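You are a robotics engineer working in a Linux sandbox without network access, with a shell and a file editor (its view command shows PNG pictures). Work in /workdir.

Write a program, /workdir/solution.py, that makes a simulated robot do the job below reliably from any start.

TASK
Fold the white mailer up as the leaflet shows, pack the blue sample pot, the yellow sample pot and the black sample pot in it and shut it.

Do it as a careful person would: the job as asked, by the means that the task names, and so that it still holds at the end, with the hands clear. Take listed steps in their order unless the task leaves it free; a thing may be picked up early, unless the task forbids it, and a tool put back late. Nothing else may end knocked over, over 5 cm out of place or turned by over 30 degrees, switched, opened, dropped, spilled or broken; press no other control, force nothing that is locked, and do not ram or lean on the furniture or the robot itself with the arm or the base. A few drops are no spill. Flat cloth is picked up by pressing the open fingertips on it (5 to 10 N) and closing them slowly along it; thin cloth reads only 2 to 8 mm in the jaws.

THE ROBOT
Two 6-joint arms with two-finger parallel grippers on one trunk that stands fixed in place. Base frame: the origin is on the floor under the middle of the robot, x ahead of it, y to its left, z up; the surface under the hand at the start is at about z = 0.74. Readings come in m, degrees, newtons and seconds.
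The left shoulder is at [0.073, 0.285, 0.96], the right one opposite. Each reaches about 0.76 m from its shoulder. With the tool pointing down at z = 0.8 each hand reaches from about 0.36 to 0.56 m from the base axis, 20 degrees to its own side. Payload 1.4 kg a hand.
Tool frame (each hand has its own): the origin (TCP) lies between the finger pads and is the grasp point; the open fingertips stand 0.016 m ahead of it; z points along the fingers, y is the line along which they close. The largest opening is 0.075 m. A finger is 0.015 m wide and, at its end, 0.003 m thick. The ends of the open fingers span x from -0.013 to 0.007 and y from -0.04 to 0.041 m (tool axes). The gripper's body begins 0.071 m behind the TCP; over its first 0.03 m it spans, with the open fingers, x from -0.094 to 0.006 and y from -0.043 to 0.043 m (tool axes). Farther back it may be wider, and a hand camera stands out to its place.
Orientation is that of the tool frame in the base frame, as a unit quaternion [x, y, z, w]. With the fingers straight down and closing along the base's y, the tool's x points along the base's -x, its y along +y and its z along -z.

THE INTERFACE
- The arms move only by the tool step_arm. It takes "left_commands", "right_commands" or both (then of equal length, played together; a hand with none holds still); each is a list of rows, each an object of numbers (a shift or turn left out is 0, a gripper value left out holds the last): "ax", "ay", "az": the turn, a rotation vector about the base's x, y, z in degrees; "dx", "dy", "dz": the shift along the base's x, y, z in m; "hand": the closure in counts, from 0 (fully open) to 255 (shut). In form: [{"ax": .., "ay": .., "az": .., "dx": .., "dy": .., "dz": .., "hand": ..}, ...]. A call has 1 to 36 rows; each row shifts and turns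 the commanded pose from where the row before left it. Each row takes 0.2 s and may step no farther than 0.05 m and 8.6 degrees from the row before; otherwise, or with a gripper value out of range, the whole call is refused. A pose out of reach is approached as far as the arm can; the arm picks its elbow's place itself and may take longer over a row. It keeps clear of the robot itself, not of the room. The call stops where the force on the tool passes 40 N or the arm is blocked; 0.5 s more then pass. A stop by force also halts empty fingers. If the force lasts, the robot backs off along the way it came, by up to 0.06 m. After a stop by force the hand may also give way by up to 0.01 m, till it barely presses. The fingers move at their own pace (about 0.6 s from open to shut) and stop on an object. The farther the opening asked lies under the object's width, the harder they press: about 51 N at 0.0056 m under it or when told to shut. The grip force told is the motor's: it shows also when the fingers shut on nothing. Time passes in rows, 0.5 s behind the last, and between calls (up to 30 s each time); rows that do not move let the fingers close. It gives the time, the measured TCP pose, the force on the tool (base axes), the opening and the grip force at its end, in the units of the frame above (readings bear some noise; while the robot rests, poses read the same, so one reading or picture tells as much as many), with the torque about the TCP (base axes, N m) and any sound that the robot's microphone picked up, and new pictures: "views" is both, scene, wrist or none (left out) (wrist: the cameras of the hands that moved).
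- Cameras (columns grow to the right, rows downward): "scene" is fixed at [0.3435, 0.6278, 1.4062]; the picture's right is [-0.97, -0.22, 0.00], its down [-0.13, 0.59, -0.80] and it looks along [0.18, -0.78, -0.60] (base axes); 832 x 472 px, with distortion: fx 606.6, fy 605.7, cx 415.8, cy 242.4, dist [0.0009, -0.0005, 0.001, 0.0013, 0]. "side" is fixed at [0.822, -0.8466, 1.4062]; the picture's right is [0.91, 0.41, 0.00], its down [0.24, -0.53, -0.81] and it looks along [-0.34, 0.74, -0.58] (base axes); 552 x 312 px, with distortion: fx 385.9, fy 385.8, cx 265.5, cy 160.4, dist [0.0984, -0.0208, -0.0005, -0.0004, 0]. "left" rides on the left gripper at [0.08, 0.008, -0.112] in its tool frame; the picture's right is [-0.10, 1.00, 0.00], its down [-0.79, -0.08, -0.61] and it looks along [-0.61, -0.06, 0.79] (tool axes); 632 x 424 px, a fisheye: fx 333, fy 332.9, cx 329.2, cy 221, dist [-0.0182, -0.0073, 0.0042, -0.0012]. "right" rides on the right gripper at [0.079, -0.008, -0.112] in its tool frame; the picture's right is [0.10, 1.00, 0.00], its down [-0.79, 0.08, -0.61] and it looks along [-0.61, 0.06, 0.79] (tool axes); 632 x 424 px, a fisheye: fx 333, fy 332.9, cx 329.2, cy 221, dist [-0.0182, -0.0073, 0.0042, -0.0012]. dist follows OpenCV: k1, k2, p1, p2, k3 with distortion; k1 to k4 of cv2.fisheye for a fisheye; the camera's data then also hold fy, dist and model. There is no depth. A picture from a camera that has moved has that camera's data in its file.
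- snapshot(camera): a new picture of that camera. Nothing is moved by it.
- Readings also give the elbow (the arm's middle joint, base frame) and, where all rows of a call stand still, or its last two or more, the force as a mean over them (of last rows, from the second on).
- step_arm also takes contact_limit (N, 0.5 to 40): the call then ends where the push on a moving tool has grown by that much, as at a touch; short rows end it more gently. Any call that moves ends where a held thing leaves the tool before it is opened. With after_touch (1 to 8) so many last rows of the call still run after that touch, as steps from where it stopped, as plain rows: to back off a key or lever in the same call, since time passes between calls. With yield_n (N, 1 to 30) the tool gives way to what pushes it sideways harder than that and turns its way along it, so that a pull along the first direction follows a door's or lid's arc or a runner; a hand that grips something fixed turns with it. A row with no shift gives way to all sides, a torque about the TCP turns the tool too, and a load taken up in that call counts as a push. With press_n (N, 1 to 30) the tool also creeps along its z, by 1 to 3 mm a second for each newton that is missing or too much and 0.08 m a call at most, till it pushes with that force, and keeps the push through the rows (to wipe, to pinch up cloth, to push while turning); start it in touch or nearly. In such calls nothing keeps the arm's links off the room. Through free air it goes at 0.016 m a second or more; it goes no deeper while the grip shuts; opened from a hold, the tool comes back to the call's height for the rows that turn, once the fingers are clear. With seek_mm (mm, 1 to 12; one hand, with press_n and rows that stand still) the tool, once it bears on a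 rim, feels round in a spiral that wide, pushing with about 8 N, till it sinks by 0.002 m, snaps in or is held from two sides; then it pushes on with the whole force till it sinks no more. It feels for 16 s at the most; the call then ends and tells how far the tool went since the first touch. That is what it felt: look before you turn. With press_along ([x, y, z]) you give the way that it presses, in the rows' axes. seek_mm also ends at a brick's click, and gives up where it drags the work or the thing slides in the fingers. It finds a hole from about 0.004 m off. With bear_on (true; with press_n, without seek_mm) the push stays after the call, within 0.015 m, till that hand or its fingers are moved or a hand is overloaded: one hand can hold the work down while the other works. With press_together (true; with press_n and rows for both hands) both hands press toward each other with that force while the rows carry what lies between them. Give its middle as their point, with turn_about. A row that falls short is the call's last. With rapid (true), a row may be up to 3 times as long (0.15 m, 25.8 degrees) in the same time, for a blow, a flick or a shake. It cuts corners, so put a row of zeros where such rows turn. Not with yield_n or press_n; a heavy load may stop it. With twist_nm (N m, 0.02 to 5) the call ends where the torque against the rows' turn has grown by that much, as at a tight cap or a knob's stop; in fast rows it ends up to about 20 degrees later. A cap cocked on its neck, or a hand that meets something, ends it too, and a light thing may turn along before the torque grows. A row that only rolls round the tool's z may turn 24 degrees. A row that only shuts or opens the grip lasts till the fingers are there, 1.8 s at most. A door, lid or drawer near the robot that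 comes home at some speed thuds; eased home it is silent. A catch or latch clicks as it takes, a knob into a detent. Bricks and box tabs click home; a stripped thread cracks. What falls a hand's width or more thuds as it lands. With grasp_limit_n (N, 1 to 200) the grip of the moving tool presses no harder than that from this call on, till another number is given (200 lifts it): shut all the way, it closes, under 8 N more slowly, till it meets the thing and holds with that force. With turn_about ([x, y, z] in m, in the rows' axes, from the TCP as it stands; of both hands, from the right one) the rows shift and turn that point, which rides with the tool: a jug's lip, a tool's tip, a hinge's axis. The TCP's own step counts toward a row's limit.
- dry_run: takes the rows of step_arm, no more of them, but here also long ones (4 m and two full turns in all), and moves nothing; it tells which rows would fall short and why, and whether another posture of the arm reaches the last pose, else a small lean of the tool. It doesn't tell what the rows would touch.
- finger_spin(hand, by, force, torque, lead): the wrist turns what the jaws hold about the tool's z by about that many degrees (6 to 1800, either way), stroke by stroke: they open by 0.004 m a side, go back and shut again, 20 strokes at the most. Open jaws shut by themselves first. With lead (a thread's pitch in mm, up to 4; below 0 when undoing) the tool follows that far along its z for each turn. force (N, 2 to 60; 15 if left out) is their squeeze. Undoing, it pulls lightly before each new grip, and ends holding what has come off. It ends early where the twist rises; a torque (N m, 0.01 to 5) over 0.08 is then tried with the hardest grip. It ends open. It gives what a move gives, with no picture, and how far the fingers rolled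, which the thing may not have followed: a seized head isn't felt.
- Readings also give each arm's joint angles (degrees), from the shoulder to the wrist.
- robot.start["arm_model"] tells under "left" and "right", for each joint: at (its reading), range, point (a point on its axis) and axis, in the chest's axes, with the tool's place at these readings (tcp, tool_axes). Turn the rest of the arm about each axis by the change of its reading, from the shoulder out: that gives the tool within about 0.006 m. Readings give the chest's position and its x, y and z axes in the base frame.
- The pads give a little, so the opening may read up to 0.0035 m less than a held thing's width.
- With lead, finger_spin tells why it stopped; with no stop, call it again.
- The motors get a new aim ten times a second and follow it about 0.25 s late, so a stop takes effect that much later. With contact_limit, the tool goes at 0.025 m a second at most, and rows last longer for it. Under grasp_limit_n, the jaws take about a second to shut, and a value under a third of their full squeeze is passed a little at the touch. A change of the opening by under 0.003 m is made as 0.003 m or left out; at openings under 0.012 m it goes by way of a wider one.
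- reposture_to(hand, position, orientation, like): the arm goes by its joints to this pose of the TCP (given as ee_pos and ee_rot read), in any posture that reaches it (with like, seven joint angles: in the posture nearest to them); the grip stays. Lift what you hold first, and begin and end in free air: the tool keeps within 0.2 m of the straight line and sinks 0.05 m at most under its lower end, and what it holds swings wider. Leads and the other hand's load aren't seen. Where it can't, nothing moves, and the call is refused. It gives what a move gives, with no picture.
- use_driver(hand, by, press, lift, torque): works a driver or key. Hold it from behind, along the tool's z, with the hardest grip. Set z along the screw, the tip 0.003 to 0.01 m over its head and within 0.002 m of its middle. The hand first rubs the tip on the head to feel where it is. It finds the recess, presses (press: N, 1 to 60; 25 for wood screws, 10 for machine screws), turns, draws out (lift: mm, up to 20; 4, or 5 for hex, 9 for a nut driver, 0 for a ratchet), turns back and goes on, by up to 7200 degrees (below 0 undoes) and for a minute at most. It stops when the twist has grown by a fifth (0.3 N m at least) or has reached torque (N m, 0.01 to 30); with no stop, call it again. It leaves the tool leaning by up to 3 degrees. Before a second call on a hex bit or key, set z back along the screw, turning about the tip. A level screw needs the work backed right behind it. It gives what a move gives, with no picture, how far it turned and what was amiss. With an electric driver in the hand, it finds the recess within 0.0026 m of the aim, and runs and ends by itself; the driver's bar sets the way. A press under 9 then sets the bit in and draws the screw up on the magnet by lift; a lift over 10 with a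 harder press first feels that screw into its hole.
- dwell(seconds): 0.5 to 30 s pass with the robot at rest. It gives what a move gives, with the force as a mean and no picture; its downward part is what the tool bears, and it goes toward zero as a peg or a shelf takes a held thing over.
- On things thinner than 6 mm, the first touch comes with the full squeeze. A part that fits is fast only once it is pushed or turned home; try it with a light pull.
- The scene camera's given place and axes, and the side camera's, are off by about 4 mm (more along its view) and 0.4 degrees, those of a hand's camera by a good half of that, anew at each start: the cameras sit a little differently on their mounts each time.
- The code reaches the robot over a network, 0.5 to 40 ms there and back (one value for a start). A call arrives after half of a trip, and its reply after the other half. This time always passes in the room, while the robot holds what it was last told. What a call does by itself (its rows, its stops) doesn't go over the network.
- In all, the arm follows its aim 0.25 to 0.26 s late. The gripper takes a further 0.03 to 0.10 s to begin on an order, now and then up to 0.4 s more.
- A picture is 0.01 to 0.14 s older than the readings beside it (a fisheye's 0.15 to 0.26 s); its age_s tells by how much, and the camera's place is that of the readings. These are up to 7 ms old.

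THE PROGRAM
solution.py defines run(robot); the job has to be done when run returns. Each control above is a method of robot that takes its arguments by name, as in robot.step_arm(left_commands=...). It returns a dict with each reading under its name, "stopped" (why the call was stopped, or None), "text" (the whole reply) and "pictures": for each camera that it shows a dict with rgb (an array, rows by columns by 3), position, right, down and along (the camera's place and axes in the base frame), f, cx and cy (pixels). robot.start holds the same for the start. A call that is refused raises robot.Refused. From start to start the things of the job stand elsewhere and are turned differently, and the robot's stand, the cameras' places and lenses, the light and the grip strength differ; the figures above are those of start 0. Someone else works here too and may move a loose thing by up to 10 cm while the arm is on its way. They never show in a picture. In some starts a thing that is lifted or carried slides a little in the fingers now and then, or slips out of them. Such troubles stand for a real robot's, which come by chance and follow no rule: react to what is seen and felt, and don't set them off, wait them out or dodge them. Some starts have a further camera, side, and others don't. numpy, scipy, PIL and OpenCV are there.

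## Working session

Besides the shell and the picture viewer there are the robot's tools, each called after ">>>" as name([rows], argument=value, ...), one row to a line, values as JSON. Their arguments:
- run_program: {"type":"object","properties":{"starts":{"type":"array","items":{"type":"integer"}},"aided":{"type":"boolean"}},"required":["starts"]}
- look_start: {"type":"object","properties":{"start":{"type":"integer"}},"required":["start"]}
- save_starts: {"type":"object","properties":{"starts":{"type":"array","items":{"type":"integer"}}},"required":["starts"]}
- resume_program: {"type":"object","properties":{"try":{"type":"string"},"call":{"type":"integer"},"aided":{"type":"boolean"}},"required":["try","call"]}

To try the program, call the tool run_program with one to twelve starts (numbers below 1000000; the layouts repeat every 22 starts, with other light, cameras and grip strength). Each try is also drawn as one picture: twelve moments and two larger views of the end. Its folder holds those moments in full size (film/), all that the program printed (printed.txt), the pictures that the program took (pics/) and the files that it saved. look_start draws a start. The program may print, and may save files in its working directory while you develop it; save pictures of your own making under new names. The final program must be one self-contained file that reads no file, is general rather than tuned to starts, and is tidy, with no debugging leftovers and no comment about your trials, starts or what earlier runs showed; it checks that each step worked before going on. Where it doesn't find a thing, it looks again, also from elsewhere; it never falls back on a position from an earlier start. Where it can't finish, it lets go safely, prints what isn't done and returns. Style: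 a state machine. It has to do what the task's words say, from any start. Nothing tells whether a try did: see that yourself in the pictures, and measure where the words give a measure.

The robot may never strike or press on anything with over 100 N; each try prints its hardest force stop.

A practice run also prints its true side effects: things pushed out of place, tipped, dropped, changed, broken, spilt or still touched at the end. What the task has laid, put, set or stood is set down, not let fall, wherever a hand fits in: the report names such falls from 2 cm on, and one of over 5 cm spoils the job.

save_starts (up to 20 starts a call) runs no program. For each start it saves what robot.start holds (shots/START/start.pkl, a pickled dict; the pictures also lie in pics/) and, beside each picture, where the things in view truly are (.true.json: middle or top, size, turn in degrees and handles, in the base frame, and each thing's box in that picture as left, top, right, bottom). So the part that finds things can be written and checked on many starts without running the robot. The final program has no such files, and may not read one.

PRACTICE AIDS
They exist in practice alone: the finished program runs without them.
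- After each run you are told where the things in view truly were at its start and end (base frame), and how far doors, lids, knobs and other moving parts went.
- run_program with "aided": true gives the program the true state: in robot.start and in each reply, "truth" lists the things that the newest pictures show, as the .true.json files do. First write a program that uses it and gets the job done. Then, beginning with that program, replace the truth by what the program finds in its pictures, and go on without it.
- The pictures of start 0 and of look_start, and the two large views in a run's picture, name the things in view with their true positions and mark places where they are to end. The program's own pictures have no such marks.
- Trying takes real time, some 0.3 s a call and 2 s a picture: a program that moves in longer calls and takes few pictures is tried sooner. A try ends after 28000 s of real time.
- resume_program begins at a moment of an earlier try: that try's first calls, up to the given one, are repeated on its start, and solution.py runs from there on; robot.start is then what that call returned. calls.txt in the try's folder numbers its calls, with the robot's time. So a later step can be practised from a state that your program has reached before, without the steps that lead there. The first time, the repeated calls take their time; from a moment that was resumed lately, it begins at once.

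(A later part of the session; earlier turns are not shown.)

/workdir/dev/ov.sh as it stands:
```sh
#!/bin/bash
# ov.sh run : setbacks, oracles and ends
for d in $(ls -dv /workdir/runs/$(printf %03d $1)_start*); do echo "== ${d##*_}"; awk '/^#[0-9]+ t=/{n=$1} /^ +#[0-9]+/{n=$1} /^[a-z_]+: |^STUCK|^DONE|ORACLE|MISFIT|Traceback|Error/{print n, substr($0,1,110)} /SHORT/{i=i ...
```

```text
truly, parts that move: white mailer left front ear turns from 90 (shut) to 0 (open) degrees: -0 at the start, -26.8 to 149.5 on the way, 89.5 at the end; white mailer front wall turns from 90 (shut) to 0 (open) degrees: 0 at the start, 0 to 147.7 on the way, 89.2 at the end; white mailer left back ear turns from 90 (shut) to 0 (open) degrees: 0 at the start, 0 to 154.2 on the way, 89.6 at the end; white mailer left lid wing turns from 90 (shut) to 0 (open) degrees: 0 at the start, 0 to 172 on the way, 103.2 at the end; white mailer left outer wall turns from 90 (shut) to 0 (open) degrees: 0 at the start, 0 to 90.4 on the way, 89.6 at the end; white mailer left wall top turns from 90 (shut) to 0 (open) degrees: 0 at the start, 0 to 98.1 on the way, 81.4 at the end; white mailer left inner wall turns from 90 (shut) to 0 (open) degrees: 0 at the start, 0 to 108.6 on the way, 97.9 at the end; white mailer back wall turns from 90 (shut) to 0 (open) degrees: -0 at the start, -0.6 to 91.2 on the way, 91.2 at the end
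DONE #457 t=822 real=1239 end

start 78: the program ran to its end; ended at 908 s after 540 calls; force stops 1, the hardest at 40 N; side effects: none; picture: runs/103_start78/film.png
truly, at the start (base frame, m): white mailer middle [0.444, 0.037, 0.741], turned -73.0 degrees; blue sample pot middle [0.575, 0.356, 0.752], turned 16.0 degrees; white mailer inside top [0.447, 0.038, 0.743], turned -73.0 degrees; yellow sample pot middle [0.63, -0.191, 0.752], turned -87.0 degrees; black sample pot middle [0.718, -0.178, 0.752], turned 21.0 degrees; white mailer left front ear middle [0.322, 0.124, 0.741], turned to -0.0 degrees (shut 90.0, open 0.0); white mailer right front ear middle [0.389, -0.101, 0.741], turned to -0.0 degrees (shut 90.0, open 0.0); white mailer left outer wall middle [0.408, 0.157, 0.741], turned to 0.0 degrees (shut 90.0, open 0.0); white mailer left wall top middle [0.398, 0.191, 0.741], turned to 0.0 degrees (shut 90.0, open 0.0); white mailer front wall middle [0.355, 0.011, 0.741], turned to 0.0 degrees (shut 90.0, open 0.0); white mailer left inner wall middle [0.388, 0.223, 0.741], turned to 0.0 degrees (shut 90.0, open 0.0); white mailer right wall top middle [0.489, -0.116, 0.741], turned to 0.0 degrees (shut 90.0, open 0.0); white mailer right inner wall middle [0.499, -0.149, 0.741], turned to 0.0 degrees (shut 90.0, open 0.0); white mailer right outer wall middle [0.479, -0.083, 0.741], turned to 0.0 degrees (shut 90.0, open 0.0); white mailer left back ear middle [0.498, 0.176, 0.741], turned to 0.0 degrees (shut 90.0, open 0.0); white mailer back wall middle [0.533, 0.064, 0.741], turned to -0.0 degrees (shut 90.0, open 0.0)
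truly, at the end (base frame, m): white mailer middle [0.435, 0.109, 0.741], turned -106.0 degrees; blue sample pot middle [0.456, 0.129, 0.755], turned -2.0 degrees; white mailer inside top [0.438, 0.107, 0.743], turned -106.0 degrees; yellow sample pot middle [0.441, 0.069, 0.755], turned -116.0 degrees; black sample pot middle [0.374, -0.021, 0.752], turned 11.0 degrees; white mailer left front ear middle [0.426, 0.205, 0.772], turned to 89.6 degrees (shut 90.0, open 0.0); white mailer left wall top middle [0.459, 0.195, 0.805], turned to 80.2 degrees (shut 90.0, open 0.0); white mailer left outer wall middle [0.46, 0.199, 0.773], turned to 89.6 degrees (shut 90.0, open 0.0); white mailer left inner wall middle [0.458, 0.192, 0.775], turned to 99.1 degrees (shut 90.0, open 0.0); white mailer left lid wing middle [0.523, 0.193, 0.865], turned to 0.8 degrees (shut 90.0, open 0.0); white mailer front wall middle [0.375, 0.126, 0.773], turned to 89.5 degrees (shut 90.0, open 0.0); white mailer left back ear middle [0.492, 0.186, 0.772], turned to 89.6 degrees (shut 90.0, open 0.0); white mailer tuck flap middle [0.495, 0.091, 0.952], turned to 0.1 degrees (shut 90.0, open 0.0); white mailer lid middle [0.494, 0.092, 0.864], turned to -0.2 degrees (shut 90.0, open 0.0); white mailer back wall middle [0.494, 0.092, 0.773], turned to 89.8 degrees (shut 90.0, open 0.0); white mailer right front ear middle [0.377, 0.031, 0.772], turned to 89.5 degrees (shut 90.0, open 0.0)
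truly, parts that move: white mailer left front ear turns from 90 (shut) to 0 (open) degrees: -0 at the start, -26.5 to 148.9 on the way, 89.6 at the end; white mailer right front ear turns from 90 (shut) to 0 (open) degrees: -0 at the start, -26.5 to 150.8 on the way, 89.5 at the end; white mailer left outer wall turns from 90 (shut) to 0 (open) degrees: 0 at the start, -2.1 to 90.4 on the way, 89.6 at the end; white mailer left wall top turns from 90 (shut) to 0 (open) degrees: 0 at the start, 0 to 98.1 on the way, 80.2 at the end; white mailer front wall turns from 90 (shut) to 0 (open) degrees: 0 at the start, 0 to 147.6 on the way, 89.5 at the end; white mailer left inner wall turns from 90 (shut) to 0 (open) degrees: 0 at the start, 0 to 110.2 on the way, 99.1 at the end; white mailer right wall top turns from 90 (shut) to 0 (open) degrees: 0 at the start, 0 to 98.3 on the way, 81 at the end; white mailer right inner wall turns from 90 (shut) to 0 (open) degrees: 0 at the start, 0 to 110.2 on the way, 98.2 at the end
  #540 anchor right  #540 t=908 real=1265 end

start 79: the program ran to its end; ended at 889 s after 495 calls; force stops 1, the hardest at 40 N; side effects: none; picture: runs/103_start79/film.png
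truly, at the start (base frame, m): white mailer middle [0.372, -0.089, 0.741], turned -84.0 degrees; blue sample pot middle [0.261, 0.186, 0.752], turned 117.0 degrees; white mailer inside top [0.376, -0.089, 0.743], turned -84.0 degrees; yellow sample pot middle [0.3, -0.402, 0.752], turned 123.0 degrees; black sample pot middle [0.395, -0.406, 0.752], turned 128.0 degrees; white mailer right front ear middle [0.293, -0.216, 0.741], turned to -0.0 degrees (shut 90.0, open 0.0); white mailer left front ear middle [0.268, 0.018, 0.741], turned to -0.0 degrees (shut 90.0, open 0.0); white mailer right inner wall middle [0.392, -0.282, 0.741], turned to 0.0 degrees (shut 90.0, open 0.0); white mailer right wall top middle [0.389, -0.248, 0.741], turned to 0.0 degrees (shut 90.0, open 0.0); white mailer left outer wall middle [0.358, 0.035, 0.741], turned to 0.0 degrees (shut 90.0, open 0.0); white mailer right outer wall middle [0.385, -0.214, 0.741], turned to 0.0 degrees (shut 90.0, open 0.0); white mailer left wall top middle [0.355, 0.07, 0.741], turned to 0.0 degrees (shut 90.0, open 0.0); white mailer front wall middle [0.279, -0.099, 0.741], turned to 0.0 degrees (shut 90.0, open 0.0); white mailer left inner wall middle [0.351, 0.104, 0.741], turned to 0.0 degrees (shut 90.0, open 0.0); white mailer left back ear middle [0.45, 0.037, 0.741], turned to 0.0 degrees (shut 90.0, open 0.0); white mailer right back ear middle [0.475, -0.196, 0.741], turned to 0.0 degrees (shut 90.0, open 0.0)
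truly, at the end (base frame, m): white mailer middle [0.453, 0.05, 0.741], turned -82.0 degrees; blue sample pot middle [0.464, 0.081, 0.755], turned -174.0 degrees; white mailer inside top [0.457, 0.051, 0.743], turned -82.0 degrees; white mailer left wall top middle [0.44, 0.139, 0.805], turned to 80.2 degrees (shut 90.0, open 0.0); white mailer left front ear middle [0.406, 0.134, 0.772], turned to 89.5 degrees (shut 90.0, open 0.0); white mailer left outer wall middle [0.439, 0.142, 0.773], turned to 89.6 degrees (shut 90.0, open 0.0); white mailer left inner wall middle [0.44, 0.135, 0.775], turned to 99.0 degrees (shut 90.0, open 0.0); white mailer left lid wing middle [0.442, 0.126, 0.779], turned to 103.2 degrees (shut 90.0, open 0.0); white mailer left back ear middle [0.473, 0.144, 0.771], turned to 89.6 degrees (shut 90.0, open 0.0); white mailer lid middle [0.453, 0.05, 0.802], turned to 91.1 degrees (shut 90.0, open 0.0); white mailer front wall middle [0.391, 0.041, 0.773], turned to 89.2 degrees (shut 90.0, open 0.0); white mailer tuck flap middle [0.394, 0.041, 0.772], turned to 88.5 degrees (shut 90.0, open 0.0); white mailer right front ear middle [0.432, -0.044, 0.772], turned to 89.5 degrees (shut 90.0, open 0.0); white mailer right wall top middle [0.466, -0.039, 0.805], turned to 81.8 degrees (shut 90.0, open 0.0); white mailer right outer wall middle [0.466, -0.043, 0.773], turned to 89.6 degrees (shut 90.0, open 0.0); white mailer back wall middle [0.513, 0.059, 0.773], turned to 91.1 degrees (shut 90.0, open 0.0)
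truly, parts that move: white mailer right front ear turns from 90 (shut) to 0 (open) degrees: -0 at the start, -27.3 to 150.3 on the way, 89.5 at the end; white mailer left front ear turns from 90 (shut) to 0 (open) degrees: -0 at the start, -27.3 to 150.5 on the way, 89.5 at the end; white mailer right inner wall turns from 90 (shut) to 0 (open) degrees: 0 at the start, 0 to 108.8 on the way, 97.4 at the end; white mailer right wall top turns from 90 (shut) to 0 (open) degrees: 0 at the start, 0 to 97.7 on the way, 81.8 at the end; white mailer left outer wall turns from 90 (shut) to 0 (open) degrees: 0 at the start, 0 to 90.4 on the way, 89.6 at the end; white mailer right outer wall turns from 90 (shut) to 0 (open) degrees: 0 at the start, 0 to 90.4 on the way, 89.6 at the end; white mailer left wall top turns from 90 (shut) to 0 (open) degrees: 0 at the start, 0 to 98.3 on the way, 80.2 at the end; white mailer front wall turns from 90 (shut) to 0 (open) degrees: 0 at the start, 0 to 147.8 on the way, 89.2 at the end
DONE #495 t=889 real=1260 end

start 80: the program ran to its end; ended at 829 s after 455 calls; force stops 0; side effects: none; picture: runs/103_start80/film.png
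truly, at the start (base frame, m): white mailer middle [0.505, 0.151, 0.741], turned 147.0 degrees; blue sample pot middle [0.425, 0.482, 0.752], turned 77.0 degrees; white mailer inside top [0.503, 0.148, 0.743], turned 147.0 degrees; yellow sample pot middle [0.349, -0.338, 0.752], turned -98.0 degrees; black sample pot middle [0.583, -0.189, 0.752], turned 148.0 degrees; white mailer right inner wall middle [0.342, 0.257, 0.741], turned to 0.0 degrees (shut 90.0, open 0.0); white mailer right wall top middle [0.371, 0.238, 0.741], turned to 0.0 degrees (shut 90.0, open 0.0); white mailer right outer wall middle [0.4, 0.219, 0.741], turned to 0.0 degrees (shut 90.0, open 0.0); white mailer right back ear middle [0.356, 0.138, 0.741], turned to 0.0 degrees (shut 90.0, open 0.0); white mailer right front ear middle [0.456, 0.292, 0.741], turned to -0.0 degrees (shut 90.0, open 0.0); white mailer tuck flap middle [0.356, -0.077, 0.741], turned to -0.0 degrees (shut 90.0, open 0.0); white mailer right lid wing middle [0.315, 0.053, 0.741], turned to 0.0 degrees (shut 90.0, open 0.0); white mailer lid middle [0.404, -0.003, 0.741], turned to -0.0 degrees (shut 90.0, open 0.0); white mailer back wall middle [0.454, 0.073, 0.741], turned to -0.0 degrees (shut 90.0, open 0.0); white mailer front wall middle [0.555, 0.229, 0.741], turned to 0.0 degrees (shut 90.0, open 0.0); white mailer left lid wing middle [0.492, -0.062, 0.741], turned to 0.0 degrees (shut 90.0, open 0.0)
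truly, at the end (base frame, m): white mailer middle [0.461, 0.055, 0.741], turned -80.0 degrees; blue sample pot middle [0.474, 0.089, 0.755], turned 61.0 degrees; white mailer inside top [0.465, 0.056, 0.743], turned -80.0 degrees; black sample pot middle [0.438, 0.052, 0.755], turned 148.0 degrees; white mailer left wall top middle [0.446, 0.144, 0.805], turned to 81.0 degrees (shut 90.0, open 0.0); white mailer left front ear middle [0.412, 0.138, 0.772], turned to 89.5 degrees (shut 90.0, open 0.0); white mailer left outer wall middle [0.446, 0.147, 0.773], turned to 89.6 degrees (shut 90.0, open 0.0); white mailer left inner wall middle [0.447, 0.14, 0.775], turned to 98.3 degrees (shut 90.0, open 0.0); white mailer left lid wing middle [0.449, 0.131, 0.779], turned to 103.2 degrees (shut 90.0, open 0.0); white mailer left back ear middle [0.479, 0.15, 0.771], turned to 89.6 degrees (shut 90.0, open 0.0); white mailer lid middle [0.462, 0.055, 0.802], turned to 91.1 degrees (shut 90.0, open 0.0); white mailer front wall middle [0.4, 0.045, 0.773], turned to 89.2 degrees (shut 90.0, open 0.0); white mailer tuck flap middle [0.403, 0.045, 0.772], turned to 88.5 degrees (shut 90.0, open 0.0); white mailer right front ear middle [0.442, -0.039, 0.772], turned to 89.6 degrees (shut 90.0, open 0.0); white mailer right wall top middle [0.476, -0.034, 0.805], turned to 79.7 degrees (shut 90.0, open 0.0); white mailer back wall middle [0.521, 0.065, 0.773], turned to 91.1 degrees (shut 90.0, open 0.0)
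truly, parts that move: white mailer right inner wall turns from 90 (shut) to 0 (open) degrees: 0 at the start, 0 to 111 on the way, 99.6 at the end; white mailer right wall top turns from 90 (shut) to 0 (open) degrees: 0 at the start, 0 to 98.2 on the way, 79.7 at the end; white mailer right outer wall turns from 90 (shut) to 0 (open) degrees: 0 at the start, -0.1 to 90.4 on the way, 89.6 at the end; white mailer right back ear turns from 90 (shut) to 0 (open) degrees: 0 at the start, 0 to 153.9 on the way, 89.6 at the end; white mailer right front ear turns from 90 (shut) to 0 (open) degrees: -0 at the start, -27.8 to 150.9 on the way, 89.6 at the end; white mailer tuck flap turns from 90 (shut) to 0 (open) degrees: -0 at the start, -0 to 115.2 on the way, 88.5 at the end; white mailer right lid wing turns from 90 (shut) to 0 (open) degrees: 0 at the start, 0 to 172 on the way, 103.3 at the end; white mailer lid turns from 90 (shut) to 0 (open) degrees: -0 at the start, -2 to 91.1 on the way, 91.1 at the end
DONE #455 t=829 real=1186 end

start 81: the program ran to its end; ended at 856 s after 477 calls; force stops 0; side effects: none; picture: runs/103_start81/film.png
truly, at the start (base frame, m): white mailer middle [0.462, -0.026, 0.741], turned -42.0 degrees; blue sample pot middle [0.417, 0.255, 0.752], turned 78.0 degrees; white mailer inside top [0.465, -0.023, 0.743], turned -42.0 degrees; yellow sample pot middle [0.507, -0.317, 0.752], turned 128.0 degrees; black sample pot middle [0.338, -0.285, 0.752], turned -110.0 degrees; white mailer left inner wall middle [0.319, 0.104, 0.741], turned to 0.0 degrees (shut 90.0, open 0.0); white mailer left wall top middle [0.344, 0.081, 0.741], turned to 0.0 degrees (shut 90.0, open 0.0); white mailer left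 front ear middle [0.314, -0.015, 0.741], turned to -0.0 degrees (shut 90.0, open 0.0); white mailer left outer wall middle [0.37, 0.058, 0.741], turned to 0.0 degrees (shut 90.0, open 0.0); white mailer front wall middle [0.4, -0.095, 0.741], turned to 0.0 degrees (shut 90.0, open 0.0); white mailer right front ear middle [0.488, -0.173, 0.741], turned to -0.0 degrees (shut 90.0, open 0.0); white mailer left back ear middle [0.437, 0.121, 0.741], turned to 0.0 degrees (shut 90.0, open 0.0); white mailer back wall middle [0.525, 0.043, 0.741], turned to -0.0 degrees (shut 90.0, open 0.0); white mailer right outer wall middle [0.555, -0.11, 0.741], turned to 0.0 degrees (shut 90.0, open 0.0); white mailer left lid wing middle [0.509, 0.182, 0.741], turned to 0.0 degrees (shut 90.0, open 0.0); white mailer right wall top middle [0.581, -0.134, 0.741], turned to 0.0 degrees (shut 90.0, open 0.0)
truly, at the end (base frame, m): white mailer middle [0.454, 0.044, 0.741], turned -81.0 degrees; blue sample pot middle [0.468, 0.073, 0.755], turned 96.0 degrees; white mailer inside top [0.458, 0.044, 0.743], turned -81.0 degrees; yellow sample pot middle [0.475, 0.017, 0.755], turned 132.0 degrees; black sample pot middle [0.427, 0.038, 0.755], turned -102.0 degrees; white mailer left wall top middle [0.441, 0.133, 0.805], turned to 80.2 degrees (shut 90.0, open 0.0); white mailer left front ear middle [0.407, 0.128, 0.772], turned to 89.5 degrees (shut 90.0, open 0.0); white mailer left outer wall middle [0.44, 0.136, 0.773], turned to 89.6 degrees (shut 90.0, open 0.0); white mailer left inner wall middle [0.441, 0.129, 0.775], turned to 99.1 degrees (shut 90.0, open 0.0); white mailer left lid wing middle [0.443, 0.12, 0.779], turned to 103.2 degrees (shut 90.0, open 0.0);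 white mailer left back ear middle [0.474, 0.138, 0.771], turned to 89.6 degrees (shut 90.0, open 0.0); white mailer lid middle [0.454, 0.044, 0.802], turned to 91.0 degrees (shut 90.0, open 0.0); white mailer front wall middle [0.393, 0.034, 0.773], turned to 89.2 degrees (shut 90.0, open 0.0); white mailer tuck flap middle [0.396, 0.035, 0.772], turned to 88.6 degrees (shut 90.0, open 0.0); white mailer right front ear middle [0.434, -0.05, 0.772], turned to 89.5 degrees (shut 90.0, open 0.0); white mailer right wall top middle [0.468, -0.045, 0.805], turned to 82.4 degrees (shut 90.0, open 0.0)
truly, parts that move: white mailer left inner wall turns from 90 (shut) to 0 (open) degrees: 0 at the start, -0.1 to 109.1 on the way, 99.1 at the end; white mailer left wall top turns from 90 (shut) to 0 (open) degrees: 0 at the start, -0.1 to 98.2 on the way, 80.2 at the end; white mailer left front ear turns from 90 (shut) to 0 (open) degrees: -0 at the start, -25.9 to 151.2 on the way, 89.5 at the end; white mailer left outer wall turns from 90 (shut) to 0 (open) degrees: 0 at the start, 0 to 90.4 on the way, 89.6 at the end; white mailer front wall turns from 90 (shut) to 0 (open) degrees: 0 at the start, 0 to 147.4 on the way, 89.2 at the end; white mailer right front ear turns from 90 (shut) to 0 (open) degrees: -0 at the start, -25.9 to 150.2 on the way, 89.5 at the end; white mailer left back ear turns from 90 (shut) to 0 (open) degrees: 0 at the start, 0 to 153.8 on the way, 89.6 at the end; white mailer back wall turns from 90 (shut) to 0 (open) degrees: -0 at the start, -0.2 to 91.2 on the way, 91.2 at the end
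DONE #477 t=856 real=1302 end

start 82: the program ran to its end; ended at 839 s after 449 calls; force stops 1, the hardest at 40 N; side effects: none; picture: runs/103_start82/film.png
truly, at the start (base frame, m): white mailer middle [0.488, -0.087, 0.741], turned -17.0 degrees; blue sample pot middle [0.256, 0.108, 0.752], turned 177.0 degrees; white mailer inside top [0.489, -0.084, 0.743], turned -17.0 degrees; yellow sample pot middle [0.372, -0.419, 0.752], turned -121.0 degrees; black sample pot middle [0.571, -0.359, 0.752], turned 36.0 degrees; white mailer left inner wall middle [0.303, -0.031, 0.741], turned to 0.0 degrees (shut 90.0, open 0.0); white mailer left wall top middle [0.335, -0.041, 0.741], turned to 0.0 degrees (shut 90.0, open 0.0); white mailer left outer wall middle [0.369, -0.051, 0.741], turned to 0.0 degrees (shut 90.0, open 0.0); white mailer left back ear middle [0.403, 0.035, 0.741], turned to 0.0 degrees (shut 90.0, open 0.0); white mailer front wall middle [0.461, -0.176, 0.741], turned to 0.0 degrees (shut 90.0, open 0.0); white mailer left front ear middle [0.349, -0.141, 0.741], turned to -0.0 degrees (shut 90.0, open 0.0); white mailer left lid wing middle [0.441, 0.121, 0.741], turned to 0.0 degrees (shut 90.0, open 0.0); white mailer right front ear middle [0.574, -0.209, 0.741], turned to -0.0 degrees (shut 90.0, open 0.0); white mailer back wall middle [0.515, 0.002, 0.741], turned to -0.0 degrees (shut 90.0, open 0.0); white mailer lid middle [0.542, 0.089, 0.741], turned to -0.0 degrees (shut 90.0, open 0.0); white mailer right outer wall middle [0.608, -0.124, 0.741], turned to 0.0 degrees (shut 90.0, open 0.0)
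truly, at the end (base frame, m): white mailer middle [0.43, 0.057, 0.741], turned -82.0 degrees; blue sample pot middle [0.446, 0.089, 0.755], turned -97.0 degrees; white mailer inside top [0.434, 0.058, 0.743], turned -82.0 degrees; yellow sample pot middle [0.453, 0.032, 0.755], turned -93.0 degrees; black sample pot middle [0.404, 0.053, 0.755], turned 53.0 degrees; white mailer left wall top middle [0.417, 0.146, 0.805], turned to 79.7 degrees (shut 90.0, open 0.0); white mailer left outer wall middle [0.417, 0.15, 0.773], turned to 89.6 degrees (shut 90.0, open 0.0); white mailer left inner wall middle [0.418, 0.143, 0.775], turned to 99.6 degrees (shut 90.0, open 0.0); white mailer left lid wing middle [0.419, 0.133, 0.779], turned to 103.2 degrees (shut 90.0, open 0.0); white mailer left back ear middle [0.45, 0.151, 0.771], turned to 89.6 degrees (shut 90.0, open 0.0); white mailer lid middle [0.43, 0.057, 0.802], turned to 91.1 degrees (shut 90.0, open 0.0); white mailer front wall middle [0.368, 0.049, 0.773], turned to 89.2 degrees (shut 90.0, open 0.0); white mailer tuck flap middle [0.371, 0.049, 0.772], turned to 88.5 degrees (shut 90.0, open 0.0); white mailer right front ear middle [0.408, -0.037, 0.772], turned to 89.6 degrees (shut 90.0, open 0.0); white mailer right wall top middle [0.442, -0.032, 0.805], turned to 79.9 degrees (shut 90.0, open 0.0); white mailer right outer wall middle [0.443, -0.036, 0.773], turned to 89.6 degrees (shut 90.0, open 0.0)
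truly, parts that move: white mailer left inner wall turns from 90 (shut) to 0 (open) degrees: 0 at the start, -0.1 to 109.3 on the way, 99.6 at the end; white mailer left wall top turns from 90 (shut) to 0 (open) degrees: 0 at the start, 0 to 98.1 on the way, 79.7 at the end; white mailer left outer wall turns from 90 (shut) to 0 (open) degrees: 0 at the start, 0 to 90.4 on the way, 89.6 at the end; white mailer left back ear turns from 90 (shut) to 0 (open) degrees: 0 at the start, 0 to 153.9 on the way, 89.6 at the end; white mailer front wall turns from 90 (shut) to 0 (open) degrees: 0 at the start, 0 to 148.1 on the way, 89.2 at the end; white mailer left front ear turns from 90 (shut) to 0 (open) degrees: -0 at the start, -27.8 to 148.5 on the way, 89.6 at the end; white mailer left lid wing turns from 90 (shut) to 0 (open) degrees: 0 at the start, 0 to 172 on the way, 103.2 at the end; white mailer right front ear turns from 90 (shut) to 0 (open) degrees: -0 at the start, -27.8 to 150.6 on the way, 89.6 at the end
DONE #449 t=839 real=1291 end

start 83: the program ran to its end; ended at 997 s after 567 calls; force stops 1, the hardest at 40 N; side effects: none; picture: runs/103_start83/film.png
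truly, at the start (base frame, m): white mailer middle [0.447, 0.221, 0.741], turned 85.0 degrees; blue sample pot middle [0.26, 0.444, 0.752], turned 153.0 degrees; white mailer inside top [0.443, 0.222, 0.743], turned 85.0 degrees; yellow sample pot middle [0.435, -0.225, 0.752], turned -122.0 degrees; black sample pot middle [0.592, -0.186, 0.752], turned 147.0 degrees; white mailer right back ear middle [0.365, 0.346, 0.741], turned to 0.0 degrees (shut 90.0, open 0.0); white mailer back wall middle [0.354, 0.229, 0.741], turned to -0.0 degrees (shut 90.0, open 0.0); white mailer right lid wing middle [0.27, 0.341, 0.741], turned to 0.0 degrees (shut 90.0, open 0.0); white mailer lid middle [0.263, 0.236, 0.741], turned to -0.0 degrees (shut 90.0, open 0.0); white mailer right outer wall middle [0.457, 0.346, 0.741], turned to 0.0 degrees (shut 90.0, open 0.0); white mailer right wall top middle [0.46, 0.381, 0.741], turned to 0.0 degrees (shut 90.0, open 0.0); white mailer tuck flap middle [0.175, 0.243, 0.741], turned to -0.0 degrees (shut 90.0, open 0.0); white mailer left back ear middle [0.346, 0.112, 0.741], turned to 0.0 degrees (shut 90.0, open 0.0); white mailer left inner wall middle [0.431, 0.028, 0.741], turned to 0.0 degrees (shut 90.0, open 0.0); white mailer left lid wing middle [0.253, 0.131, 0.741], turned to 0.0 degrees (shut 90.0, open 0.0); white mailer right inner wall middle [0.462, 0.415, 0.741], turned to 0.0 degrees (shut 90.0, open 0.0)
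truly, at the end (base frame, m): white mailer middle [0.454, 0.038, 0.741], turned -80.0 degrees; blue sample pot middle [0.472, 0.068, 0.755], turned 99.0 degrees; white mailer inside top [0.458, 0.038, 0.743], turned -80.0 degrees; yellow sample pot middle [0.473, 0.011, 0.755], turned -130.0 degrees; black sample pot middle [0.427, 0.03, 0.755], turned 145.0 degrees; white mailer left wall top middle [0.439, 0.127, 0.805], turned to 81.5 degrees (shut 90.0, open 0.0); white mailer left front ear middle [0.405, 0.121, 0.772], turned to 89.5 degrees (shut 90.0, open 0.0); white mailer left outer wall middle [0.438, 0.13, 0.773], turned to 89.6 degrees (shut 90.0, open 0.0); white mailer left inner wall middle [0.439, 0.123, 0.774], turned to 97.8 degrees (shut 90.0, open 0.0); white mailer left lid wing middle [0.441, 0.113, 0.779], turned to 103.2 degrees (shut 90.0, open 0.0); white mailer left back ear middle [0.472, 0.132, 0.771], turned to 89.6 degrees (shut 90.0, open 0.0); white mailer lid middle [0.454, 0.038, 0.802], turned to 91.0 degrees (shut 90.0, open 0.0); white mailer front wall middle [0.392, 0.027, 0.773], turned to 89.2 degrees (shut 90.0, open 0.0); white mailer tuck flap middle [0.395, 0.028, 0.772], turned to 88.6 degrees (shut 90.0, open 0.0); white mailer right front ear middle [0.435, -0.057, 0.772], turned to 89.5 degrees (shut 90.0, open 0.0); white mailer right wall top middle [0.469, -0.051, 0.805], turned to 80.5 degrees (shut 90.0, open 0.0)
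truly, parts that move: white mailer right back ear turns from 90 (shut) to 0 (open) degrees: 0 at the start, 0 to 153 on the way, 89.5 at the end; white mailer back wall turns from 90 (shut) to 0 (open) degrees: -0 at the start, -0.4 to 91.2 on the way, 91.2 at the end; white mailer right lid wing turns from 90 (shut) to 0 (open) degrees: 0 at the start, 0 to 172 on the way, 103.3 at the end; white mailer lid turns from 90 (shut) to 0 (open) degrees: -0 at the start, -2.2 to 91 on the way, 91 at the end; white mailer right outer wall turns from 90 (shut) to 0 (open) degrees: 0 at the start, 0 to 90.4 on the way, 89.6 at the end; white mailer right wall top turns from 90 (shut) to 0 (open) degrees: 0 at the start, -0.1 to 98 on the way, 80.5 at the end; white mailer tuck flap turns from 90 (shut) to 0 (open) degrees: -0 at the start, -0 to 115.2 on the way, 88.6 at the end; white mailer left back ear turns from 90 (shut) to 0 (open) degrees: 0 at the start, 0 to 154.2 on the way, 89.6 at the end
DONE #567 t=997 real=1484 end

start 85: the program ran to its end; ended at 809 s after 452 calls; force stops 0; side effects: none; picture: runs/103_start85/film.png
truly, at the start (base frame, m): white mailer middle [0.394, -0.077, 0.741], turned -58.0 degrees; blue sample pot middle [0.426, 0.182, 0.752], turned 51.0 degrees; white mailer inside top [0.397, -0.074, 0.743], turned -58.0 degrees; yellow sample pot middle [0.3, -0.312, 0.752], turned 85.0 degrees; black sample pot middle [0.354, -0.438, 0.752], turned 166.0 degrees; white mailer left wall top middle [0.31, 0.059, 0.741], turned to 0.0 degrees (shut 90.0, open 0.0); white mailer left outer wall middle [0.328, 0.03, 0.741], turned to 0.0 degrees (shut 90.0, open 0.0); white mailer left inner wall middle [0.291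, 0.088, 0.741], turned to 0.0 degrees (shut 90.0, open 0.0); white mailer left front ear middle [0.254, -0.025, 0.741], turned to -0.0 degrees (shut 90.0, open 0.0); white mailer left back ear middle [0.41, 0.072, 0.741], turned to 0.0 degrees (shut 90.0, open 0.0); white mailer right front ear middle [0.378, -0.225, 0.741], turned to -0.0 degrees (shut 90.0, open 0.0); white mailer front wall middle [0.315, -0.126, 0.741], turned to 0.0 degrees (shut 90.0, open 0.0); white mailer back wall middle [0.473, -0.027, 0.741], turned to -0.0 degrees (shut 90.0, open 0.0); white mailer right outer wall middle [0.46, -0.183, 0.741], turned to 0.0 degrees (shut 90.0, open 0.0); white mailer left lid wing middle [0.496, 0.111, 0.741], turned to 0.0 degrees (shut 90.0, open 0.0); white mailer right wall top middle [0.479, -0.212, 0.741], turned to 0.0 degrees (shut 90.0, open 0.0)
truly, at the end (base frame, m): white mailer middle [0.454, 0.049, 0.741], turned -80.0 degrees; blue sample pot middle [0.466, 0.08, 0.755], turned 81.0 degrees; white mailer inside top [0.458, 0.05, 0.743], turned -80.0 degrees; yellow sample pot middle [0.478, 0.026, 0.755], turned 94.0 degrees; black sample pot middle [0.431, 0.047, 0.755], turned -157.0 degrees; white mailer left wall top middle [0.438, 0.138, 0.805], turned to 81.9 degrees (shut 90.0, open 0.0); white mailer left front ear middle [0.404, 0.131, 0.772], turned to 89.5 degrees (shut 90.0, open 0.0); white mailer left outer wall middle [0.437, 0.141, 0.773], turned to 89.6 degrees (shut 90.0, open 0.0); white mailer left inner wall middle [0.438, 0.134, 0.774], turned to 97.4 degrees (shut 90.0, open 0.0); white mailer left lid wing middle [0.44, 0.124, 0.779], turned to 103.2 degrees (shut 90.0, open 0.0); white mailer left back ear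 middle [0.471, 0.144, 0.771], turned to 89.6 degrees (shut 90.0, open 0.0); white mailer lid middle [0.454, 0.049, 0.802], turned to 91.0 degrees (shut 90.0, open 0.0); white mailer front wall middle [0.393, 0.038, 0.773], turned to 89.2 degrees (shut 90.0, open 0.0); white mailer tuck flap middle [0.396, 0.038, 0.772], turned to 88.6 degrees (shut 90.0, open 0.0); white mailer right front ear middle [0.436, -0.046, 0.772], turned to 89.5 degrees (shut 90.0, open 0.0); white mailer right wall top middle [0.47, -0.04, 0.805], turned to 80.7 degrees (shut 90.0, open 0.0)
truly, parts that move: white mailer left wall top turns from 90 (shut) to 0 (open) degrees: 0 at the start, 0 to 98.5 on the way, 81.9 at the end; white mailer left outer wall turns from 90 (shut) to 0 (open) degrees: 0 at the start, 0 to 90.4 on the way, 89.6 at the end; white mailer left inner wall turns from 90 (shut) to 0 (open) degrees: 0 at the start, 0 to 104.1 on the way, 97.4 at the end; white mailer left front ear turns from 90 (shut) to 0 (open) degrees: -0 at the start, -25.2 to 147 on the way, 89.5 at the end; white mailer left back ear turns from 90 (shut) to 0 (open) degrees: 0 at the start, 0 to 152.8 on the way, 89.6 at the end; white mailer right front ear turns from 90 (shut) to 0 (open) degrees: -0 at the start, -25.2 to 147.5 on the way, 89.5 at the end; white mailer front wall turns from 90 (shut) to 0 (open) degrees: 0 at the start, 0 to 147.1 on the way, 89.2 at the end; white mailer back wall turns from 90 (shut) to 0 (open) degrees: -0 at the start, -0.4 to 91.2 on the way, 91.2 at the end
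DONE #452 t=809 real=1207 end

start 86: the program ran to its end; ended at 890 s after 505 calls; force stops 2, the hardest at 40 N; side effects: none; picture: runs/103_start86/film.png
truly, at the start (base frame, m): white mailer middle [0.555, 0.092, 0.741], turned 79.0 degrees; blue sample pot middle [0.473, 0.445, 0.752], turned 128.0 degrees; white mailer inside top [0.551, 0.092, 0.743], turned 79.0 degrees; yellow sample pot middle [0.563, -0.227, 0.752], turned -98.0 degrees; black sample pot middle [0.657, -0.267, 0.752], turned 25.0 degrees; white mailer tuck flap middle [0.288, 0.144, 0.741], turned to -0.0 degrees (shut 90.0, open 0.0); white mailer lid middle [0.374, 0.127, 0.741], turned to -0.0 degrees (shut 90.0, open 0.0); white mailer left lid wing middle [0.353, 0.024, 0.741], turned to 0.0 degrees (shut 90.0, open 0.0); white mailer right lid wing middle [0.393, 0.231, 0.741], turned to 0.0 degrees (shut 90.0, open 0.0); white mailer back wall middle [0.463, 0.109, 0.741], turned to -0.0 degrees (shut 90.0, open 0.0); white mailer left back ear middle [0.442, -0.006, 0.741], turned to 0.0 degrees (shut 90.0, open 0.0); white mailer right back ear middle [0.487, 0.224, 0.741], turned to 0.0 degrees (shut 90.0, open 0.0); white mailer left outer wall middle [0.531, -0.031, 0.741], turned to 0.0 degrees (shut 90.0, open 0.0); white mailer left wall top middle [0.524, -0.065, 0.741], turned to 0.0 degrees (shut 90.0, open 0.0); white mailer right outer wall middle [0.579, 0.214, 0.741], turned to 0.0 degrees (shut 90.0, open 0.0); white mailer left inner wall middle [0.518, -0.099, 0.741], turned to 0.0 degrees (shut 90.0, open 0.0)
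truly, at the end (base frame, m): white mailer middle [0.449, 0.041, 0.741], turned -80.0 degrees; blue sample pot middle [0.463, 0.071, 0.755], turned 120.0 degrees; white mailer inside top [0.453, 0.042, 0.743], turned -80.0 degrees; yellow sample pot middle [0.475, 0.015, 0.755], turned -98.0 degrees; black sample pot middle [0.425, 0.032, 0.755], turned 34.0 degrees; white mailer left wall top middle [0.434, 0.13, 0.805], turned to 80.6 degrees (shut 90.0, open 0.0); white mailer left front ear middle [0.4, 0.124, 0.772], turned to 89.5 degrees (shut 90.0, open 0.0); white mailer left outer wall middle [0.433, 0.133, 0.773], turned to 89.6 degrees (shut 90.0, open 0.0); white mailer left inner wall middle [0.434, 0.126, 0.775], turned to 98.7 degrees (shut 90.0, open 0.0); white mailer left lid wing middle [0.436, 0.116, 0.779], turned to 103.2 degrees (shut 90.0, open 0.0); white mailer left back ear middle [0.467, 0.135, 0.771], turned to 89.6 degrees (shut 90.0, open 0.0); white mailer lid middle [0.45, 0.041, 0.802], turned to 91.0 degrees (shut 90.0, open 0.0); white mailer right front ear middle [0.431, -0.054, 0.772], turned to 89.5 degrees (shut 90.0, open 0.0); white mailer front wall middle [0.388, 0.03, 0.773], turned to 89.2 degrees (shut 90.0, open 0.0); white mailer tuck flap middle [0.391, 0.031, 0.772], turned to 88.6 degrees (shut 90.0, open 0.0); white mailer right wall top middle [0.465, -0.048, 0.805], turned to 81.0 degrees (shut 90.0, open 0.0)
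truly, parts that move: white mailer tuck flap turns from 90 (shut) to 0 (open) degrees: -0 at the start, -0 to 115.2 on the way, 88.6 at the end; white mailer lid turns from 90 (shut) to 0 (open) degrees: -0 at the start, -2.5 to 91 on the way, 91 at the end; white mailer left lid wing turns from 90 (shut) to 0 (open) degrees: 0 at the start, 0 to 172 on the way, 103.2 at the end; white mailer right lid wing turns from 90 (shut) to 0 (open) degrees: 0 at the start, -0.1 to 172 on the way, 103.3 at the end; white mailer back wall turns from 90 (shut) to 0 (open) degrees: -0 at the start, -0.2 to 91.2 on the way, 91.2 at the end; white mailer left back ear turns from 90 (shut) to 0 (open) degrees: 0 at the start, 0 to 151.9 on the way, 89.6 at the end; white mailer right back ear turns from 90 (shut) to 0 (open) degrees: 0 at the start, 0 to 153.7 on the way, 89.6 at the end; white mailer left outer wall turns from 90 (shut) to 0 (open) degrees: 0 at the start, 0 to 90.4 on the way, 89.6 at the end
DONE #505 t=890 real=1366 end

start 87: the program ran to its end; ended at 797 s after 443 calls; force stops 0; side effects: none; picture: runs/103_start87/film.png
truly, at the start (base frame, m): white mailer middle [0.446, -0.058, 0.741], turned 4.0 degrees; blue sample pot middle [0.27, 0.347, 0.752], turned 133.0 degrees; white mailer inside top [0.445, -0.054, 0.743], turned 4.0 degrees; yellow sample pot middle [0.394, -0.329, 0.752], turned -12.0 degrees; black sample pot middle [0.429, -0.26, 0.752], turned -172.0 degrees; white mailer left lid wing middle [0.329, 0.12, 0.741], turned to 0.0 degrees (shut 90.0, open 0.0); white mailer left back ear middle [0.323, 0.026, 0.741], turned to 0.0 degrees (shut 90.0, open 0.0); white mailer left front ear middle [0.334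, -0.157, 0.741], turned to -0.0 degrees (shut 90.0, open 0.0); white mailer lid middle [0.434, 0.126, 0.741], turned to -0.0 degrees (shut 90.0, open 0.0); white mailer back wall middle [0.44, 0.035, 0.741], turned to -0.0 degrees (shut 90.0, open 0.0); white mailer front wall middle [0.452, -0.151, 0.741], turned to 0.0 degrees (shut 90.0, open 0.0); white mailer tuck flap middle [0.429, 0.213, 0.741], turned to -0.0 degrees (shut 90.0, open 0.0); white mailer left outer wall middle [0.321, -0.066, 0.741], turned to 0.0 degrees (shut 90.0, open 0.0); white mailer left wall top middle [0.286, -0.068, 0.741], turned to 0.0 degrees (shut 90.0, open 0.0); white mailer left inner wall middle [0.252, -0.07, 0.741], turned to 0.0 degrees (shut 90.0, open 0.0); white mailer right lid wing middle [0.539, 0.134, 0.741], turned to 0.0 degrees (shut 90.0, open 0.0)
truly, at the end (base frame, m): white mailer middle [0.48, 0.049, 0.741], turned -80.0 degrees; blue sample pot middle [0.502, 0.082, 0.755], turned 94.0 degrees; white mailer inside top [0.484, 0.049, 0.743], turned -80.0 degrees; yellow sample pot middle [0.507, 0.028, 0.755], turned 9.0 degrees; black sample pot middle [0.595, -0.474, 0.752], turned 152.0 degrees; white mailer left wall top middle [0.465, 0.138, 0.805], turned to 82.0 degrees (shut 90.0, open 0.0); white mailer left front ear middle [0.431, 0.132, 0.772], turned to 89.5 degrees (shut 90.0, open 0.0); white mailer left outer wall middle [0.465, 0.141, 0.773], turned to 89.6 degrees (shut 90.0, open 0.0); white mailer left inner wall middle [0.466, 0.134, 0.774], turned to 97.3 degrees (shut 90.0, open 0.0); white mailer left lid wing middle [0.468, 0.124, 0.779], turned to 103.2 degrees (shut 90.0, open 0.0); white mailer left back ear middle [0.498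, 0.143, 0.771], turned to 89.6 degrees (shut 90.0, open 0.0); white mailer lid middle [0.481, 0.049, 0.802], turned to 91.0 degrees (shut 90.0, open 0.0); white mailer front wall middle [0.419, 0.038, 0.773], turned to 89.2 degrees (shut 90.0, open 0.0); white mailer tuck flap middle [0.422, 0.039, 0.772], turned to 88.6 degrees (shut 90.0, open 0.0); white mailer right front ear middle [0.461, -0.046, 0.772], turned to 89.5 degrees (shut 90.0, open 0.0); white mailer right wall top middle [0.495, -0.04, 0.805], turned to 81.4 degrees (shut 90.0, open 0.0)
truly, parts that move: white mailer left lid wing turns from 90 (shut) to 0 (open) degrees: 0 at the start, 0 to 172 on the way, 103.2 at the end; white mailer left back ear turns from 90 (shut) to 0 (open) degrees: 0 at the start, 0 to 153.6 on the way, 89.6 at the end; white mailer left front ear turns from 90 (shut) to 0 (open) degrees: -0 at the start, -27.1 to 149.7 on the way, 89.5 at the end; white mailer lid turns from 90 (shut) to 0 (open) degrees: -0 at the start, -2.8 to 91 on the way, 91 at the end; white mailer back wall turns from 90 (shut) to 0 (open) degrees: -0 at the start, -0.5 to 91.2 on the way, 91.2 at the end; white mailer front wall turns from 90 (shut) to 0 (open) degrees: 0 at the start, 0 to 147.8 on the way, 89.2 at the end; white mailer tuck flap turns from 90 (shut) to 0 (open) degrees: -0 at the start, -0 to 115.2 on the way, 88.6 at the end; white mailer left outer wall turns from 90 (shut) to 0 (open) degrees: 0 at the start, 0 to 90.4 on the way, 89.6 at the end
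DONE #443 t=797 real=1208 end
```

```bash
cd /workdir && dev/ov.sh 103 2>&1 | cut -c1-220 | head -80
```

```text
== start69
#359   MISFIT row 44/25 
#386 pack_pots: the blue pot is not in the jaws
#499   MISFIT lW 73/103 rW 84/103 
#500 DONE
== start76
#197   MISFIT lfe 1/-12 rfe 0/-12 
#478   MISFIT rW 72/103 
#479 DONE
== start77
#456   MISFIT rW 71/103 
#457 DONE
== start78
#210   MISFIT rfe 1/-11 
#293 fold_back_ear: stopped in row 6 (left hand): the force on the tool passed its limit at 40 N (the readings are 
#449 ! left hand SHORT: row 14 (row 14: joint 4 at its end (1 is at the shoulder); short by 0.006 m and 4.0 degrees)
#451 ! left hand SHORT: row 3 (row 3: joint 4 at its end (1 is at the shoulder); short by 0.006 m and 2.0 degrees)
#453 fold_wings: the wing is not in the jaws
#454 ! left hand SHORT: row 4 (row 4: joint 4 at its end (1 is at the shoulder); short by 0.02 m and 0.0 degrees)
#470 ! left hand SHORT: row 14 (row 14: joint 4 at its end (1 is at the shoulder); short by 0.01 m and 6.0 degrees)
#472 ! left hand SHORT: row 4 (row 4: joint 4 at its end (1 is at the shoulder); short by 0.017 m and 6.0 degrees)
#474 fold_wings: the wing is not in the jaws
#475 ! left hand SHORT: row 4 (row 4: joint 4, 6 at its end (1 is at the shoulder); short by 0.022 m and 0.0 degrees)
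#491 ! left hand SHORT: row 14 (row 14: joint 4 at its end (1 is at the shoulder); short by 0.012 m and 7.0 degrees)
#493 ! left hand SHORT: row 4 (row 4: joint 4 at its end (1 is at the shoulder); short by 0.015 m and 6.0 degrees)
#495 fold_wings: the wing is not in the jaws
#496 ! left hand SHORT: row 4 (row 4: joint 4, 6 at its end (1 is at the shoulder); short by 0.021 m and 0.0 degrees)
#512 ! left hand SHORT: row 14 (row 14: joint 4 at its end (1 is at the shoulder); short by 0.006 m and 3.0 degrees)
#514 ! left hand SHORT: row 3 (row 3: joint 4 at its end (1 is at the shoulder); short by 0.006 m and 2.0 degrees)
#516 fold_wings: the wing is not in the jaws
#517 ! left hand SHORT: row 4 (row 4: joint 4 at its end (1 is at the shoulder); short by 0.022 m and 1.0 degrees)
#532 STUCK fold_wings it kept failing
== start79
#182 raise_front_wall: stopped in row 1 (right hand): the force on the tool passed its limit at 40 N (the readings 
#214   MISFIT lfe 1/-12 rfe 2/-12 
#222   MISFIT rfe 2/-12 
#225   MISFIT rfe 1/-12 
    x4
#494   MISFIT lW 72/103 rW 84/103 
#495 DONE
== start80
#181 ! left hand SHORT: row 9 (row 9: joint 4 at its end (1 is at the shoulder); short by 0.005 m and 2.0 degrees)
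#189   MISFIT lfe 1/-12 
#192   MISFIT lfe 0/-12 
    x3
#454   MISFIT lW 96/103 rW 71/103 
#455 DONE
== start81
#113 clear_pots: the yellow pot is not in the jaws
#476   MISFIT lW 84/103 rW 84/103 
#477 DONE
== start82
#121 raise_front_wall: stopped in row 5 (right hand): the force on the tool passed its limit at 40 N (the readings 
#162   MISFIT rfe 1/-12 
#170   MISFIT rfe 0/-12 
#331   MISFIT low 54/37 
#448   MISFIT rW 70/103 
#449 DONE
== start83
#242 raise_front_wall: stopped in row 6 (right hand): the force on the tool passed its limit at 40 N (the readings 
#265   MISFIT lfe 1/-12 
#273   MISFIT rfe 1/-12 
#276   MISFIT rfe 0/-12 
    x3
#422   MISFIT low 54/38 
#465 pack_pots: the yellow pot is not in the jaws
#566   MISFIT lW 84/103 rW 71/103 
#567 DONE
== start85
#451   MISFIT rW 72/103 
#452 DONE
== start86
#151 turn_blank: stopped in row 4 (right hand): the force on the tool passed its limit at 40 N (the readings are fr
#165 turn_blank: stopped in row 6 (right hand): the force on the tool passed its limit at 40 N (the readings are fr
#227   MISFIT lfe 0/-13 
#235   MISFIT lfe -1/-13 rfe 1/-12 
#238   MISFIT rfe 1/-12 
    x2
#256   MISFIT rfe 1/-11 
    x2
```

```bash
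cd /workdir && grep -n '== pack_pots\|== take_lid' runs/103_start87/log.txt runs/103_start78/log.txt
```

```text
runs/103_start87/log.txt:300:#357 t=623 real=961 == pack_pots right
runs/103_start87/log.txt:311:#369 t=645 real=982 == pack_pots right
runs/103_start87/log.txt:322:#381 t=667 real=1004 == pack_pots right
runs/103_start87/log.txt:325:#384 t=670 real=1008 == take_lid right
runs/103_start78/log.txt:325:#401 t=692 real=1008 == pack_pots right
runs/103_start78/log.txt:336:#413 t=714 real=1027 == pack_pots right
runs/103_start78/log.txt:347:#425 t=736 real=1049 == pack_pots right
runs/103_start78/log.txt:358:#437 t=759 real=1070 == pack_pots right
runs/103_start78/log.txt:361:#441 t=762 real=1077 == take_lid right
runs/103_start78/log.txt:385:#462 t=793 real=1116 == take_lid right
runs/103_start78/log.txt:409:#483 t=824 real=1155 == take_lid right
runs/103_start78/log.txt:433:#504 t=856 real=1198 == take_lid right
runs/103_start78/log.txt:457:#525 t=888 real=1242 == take_lid right
```

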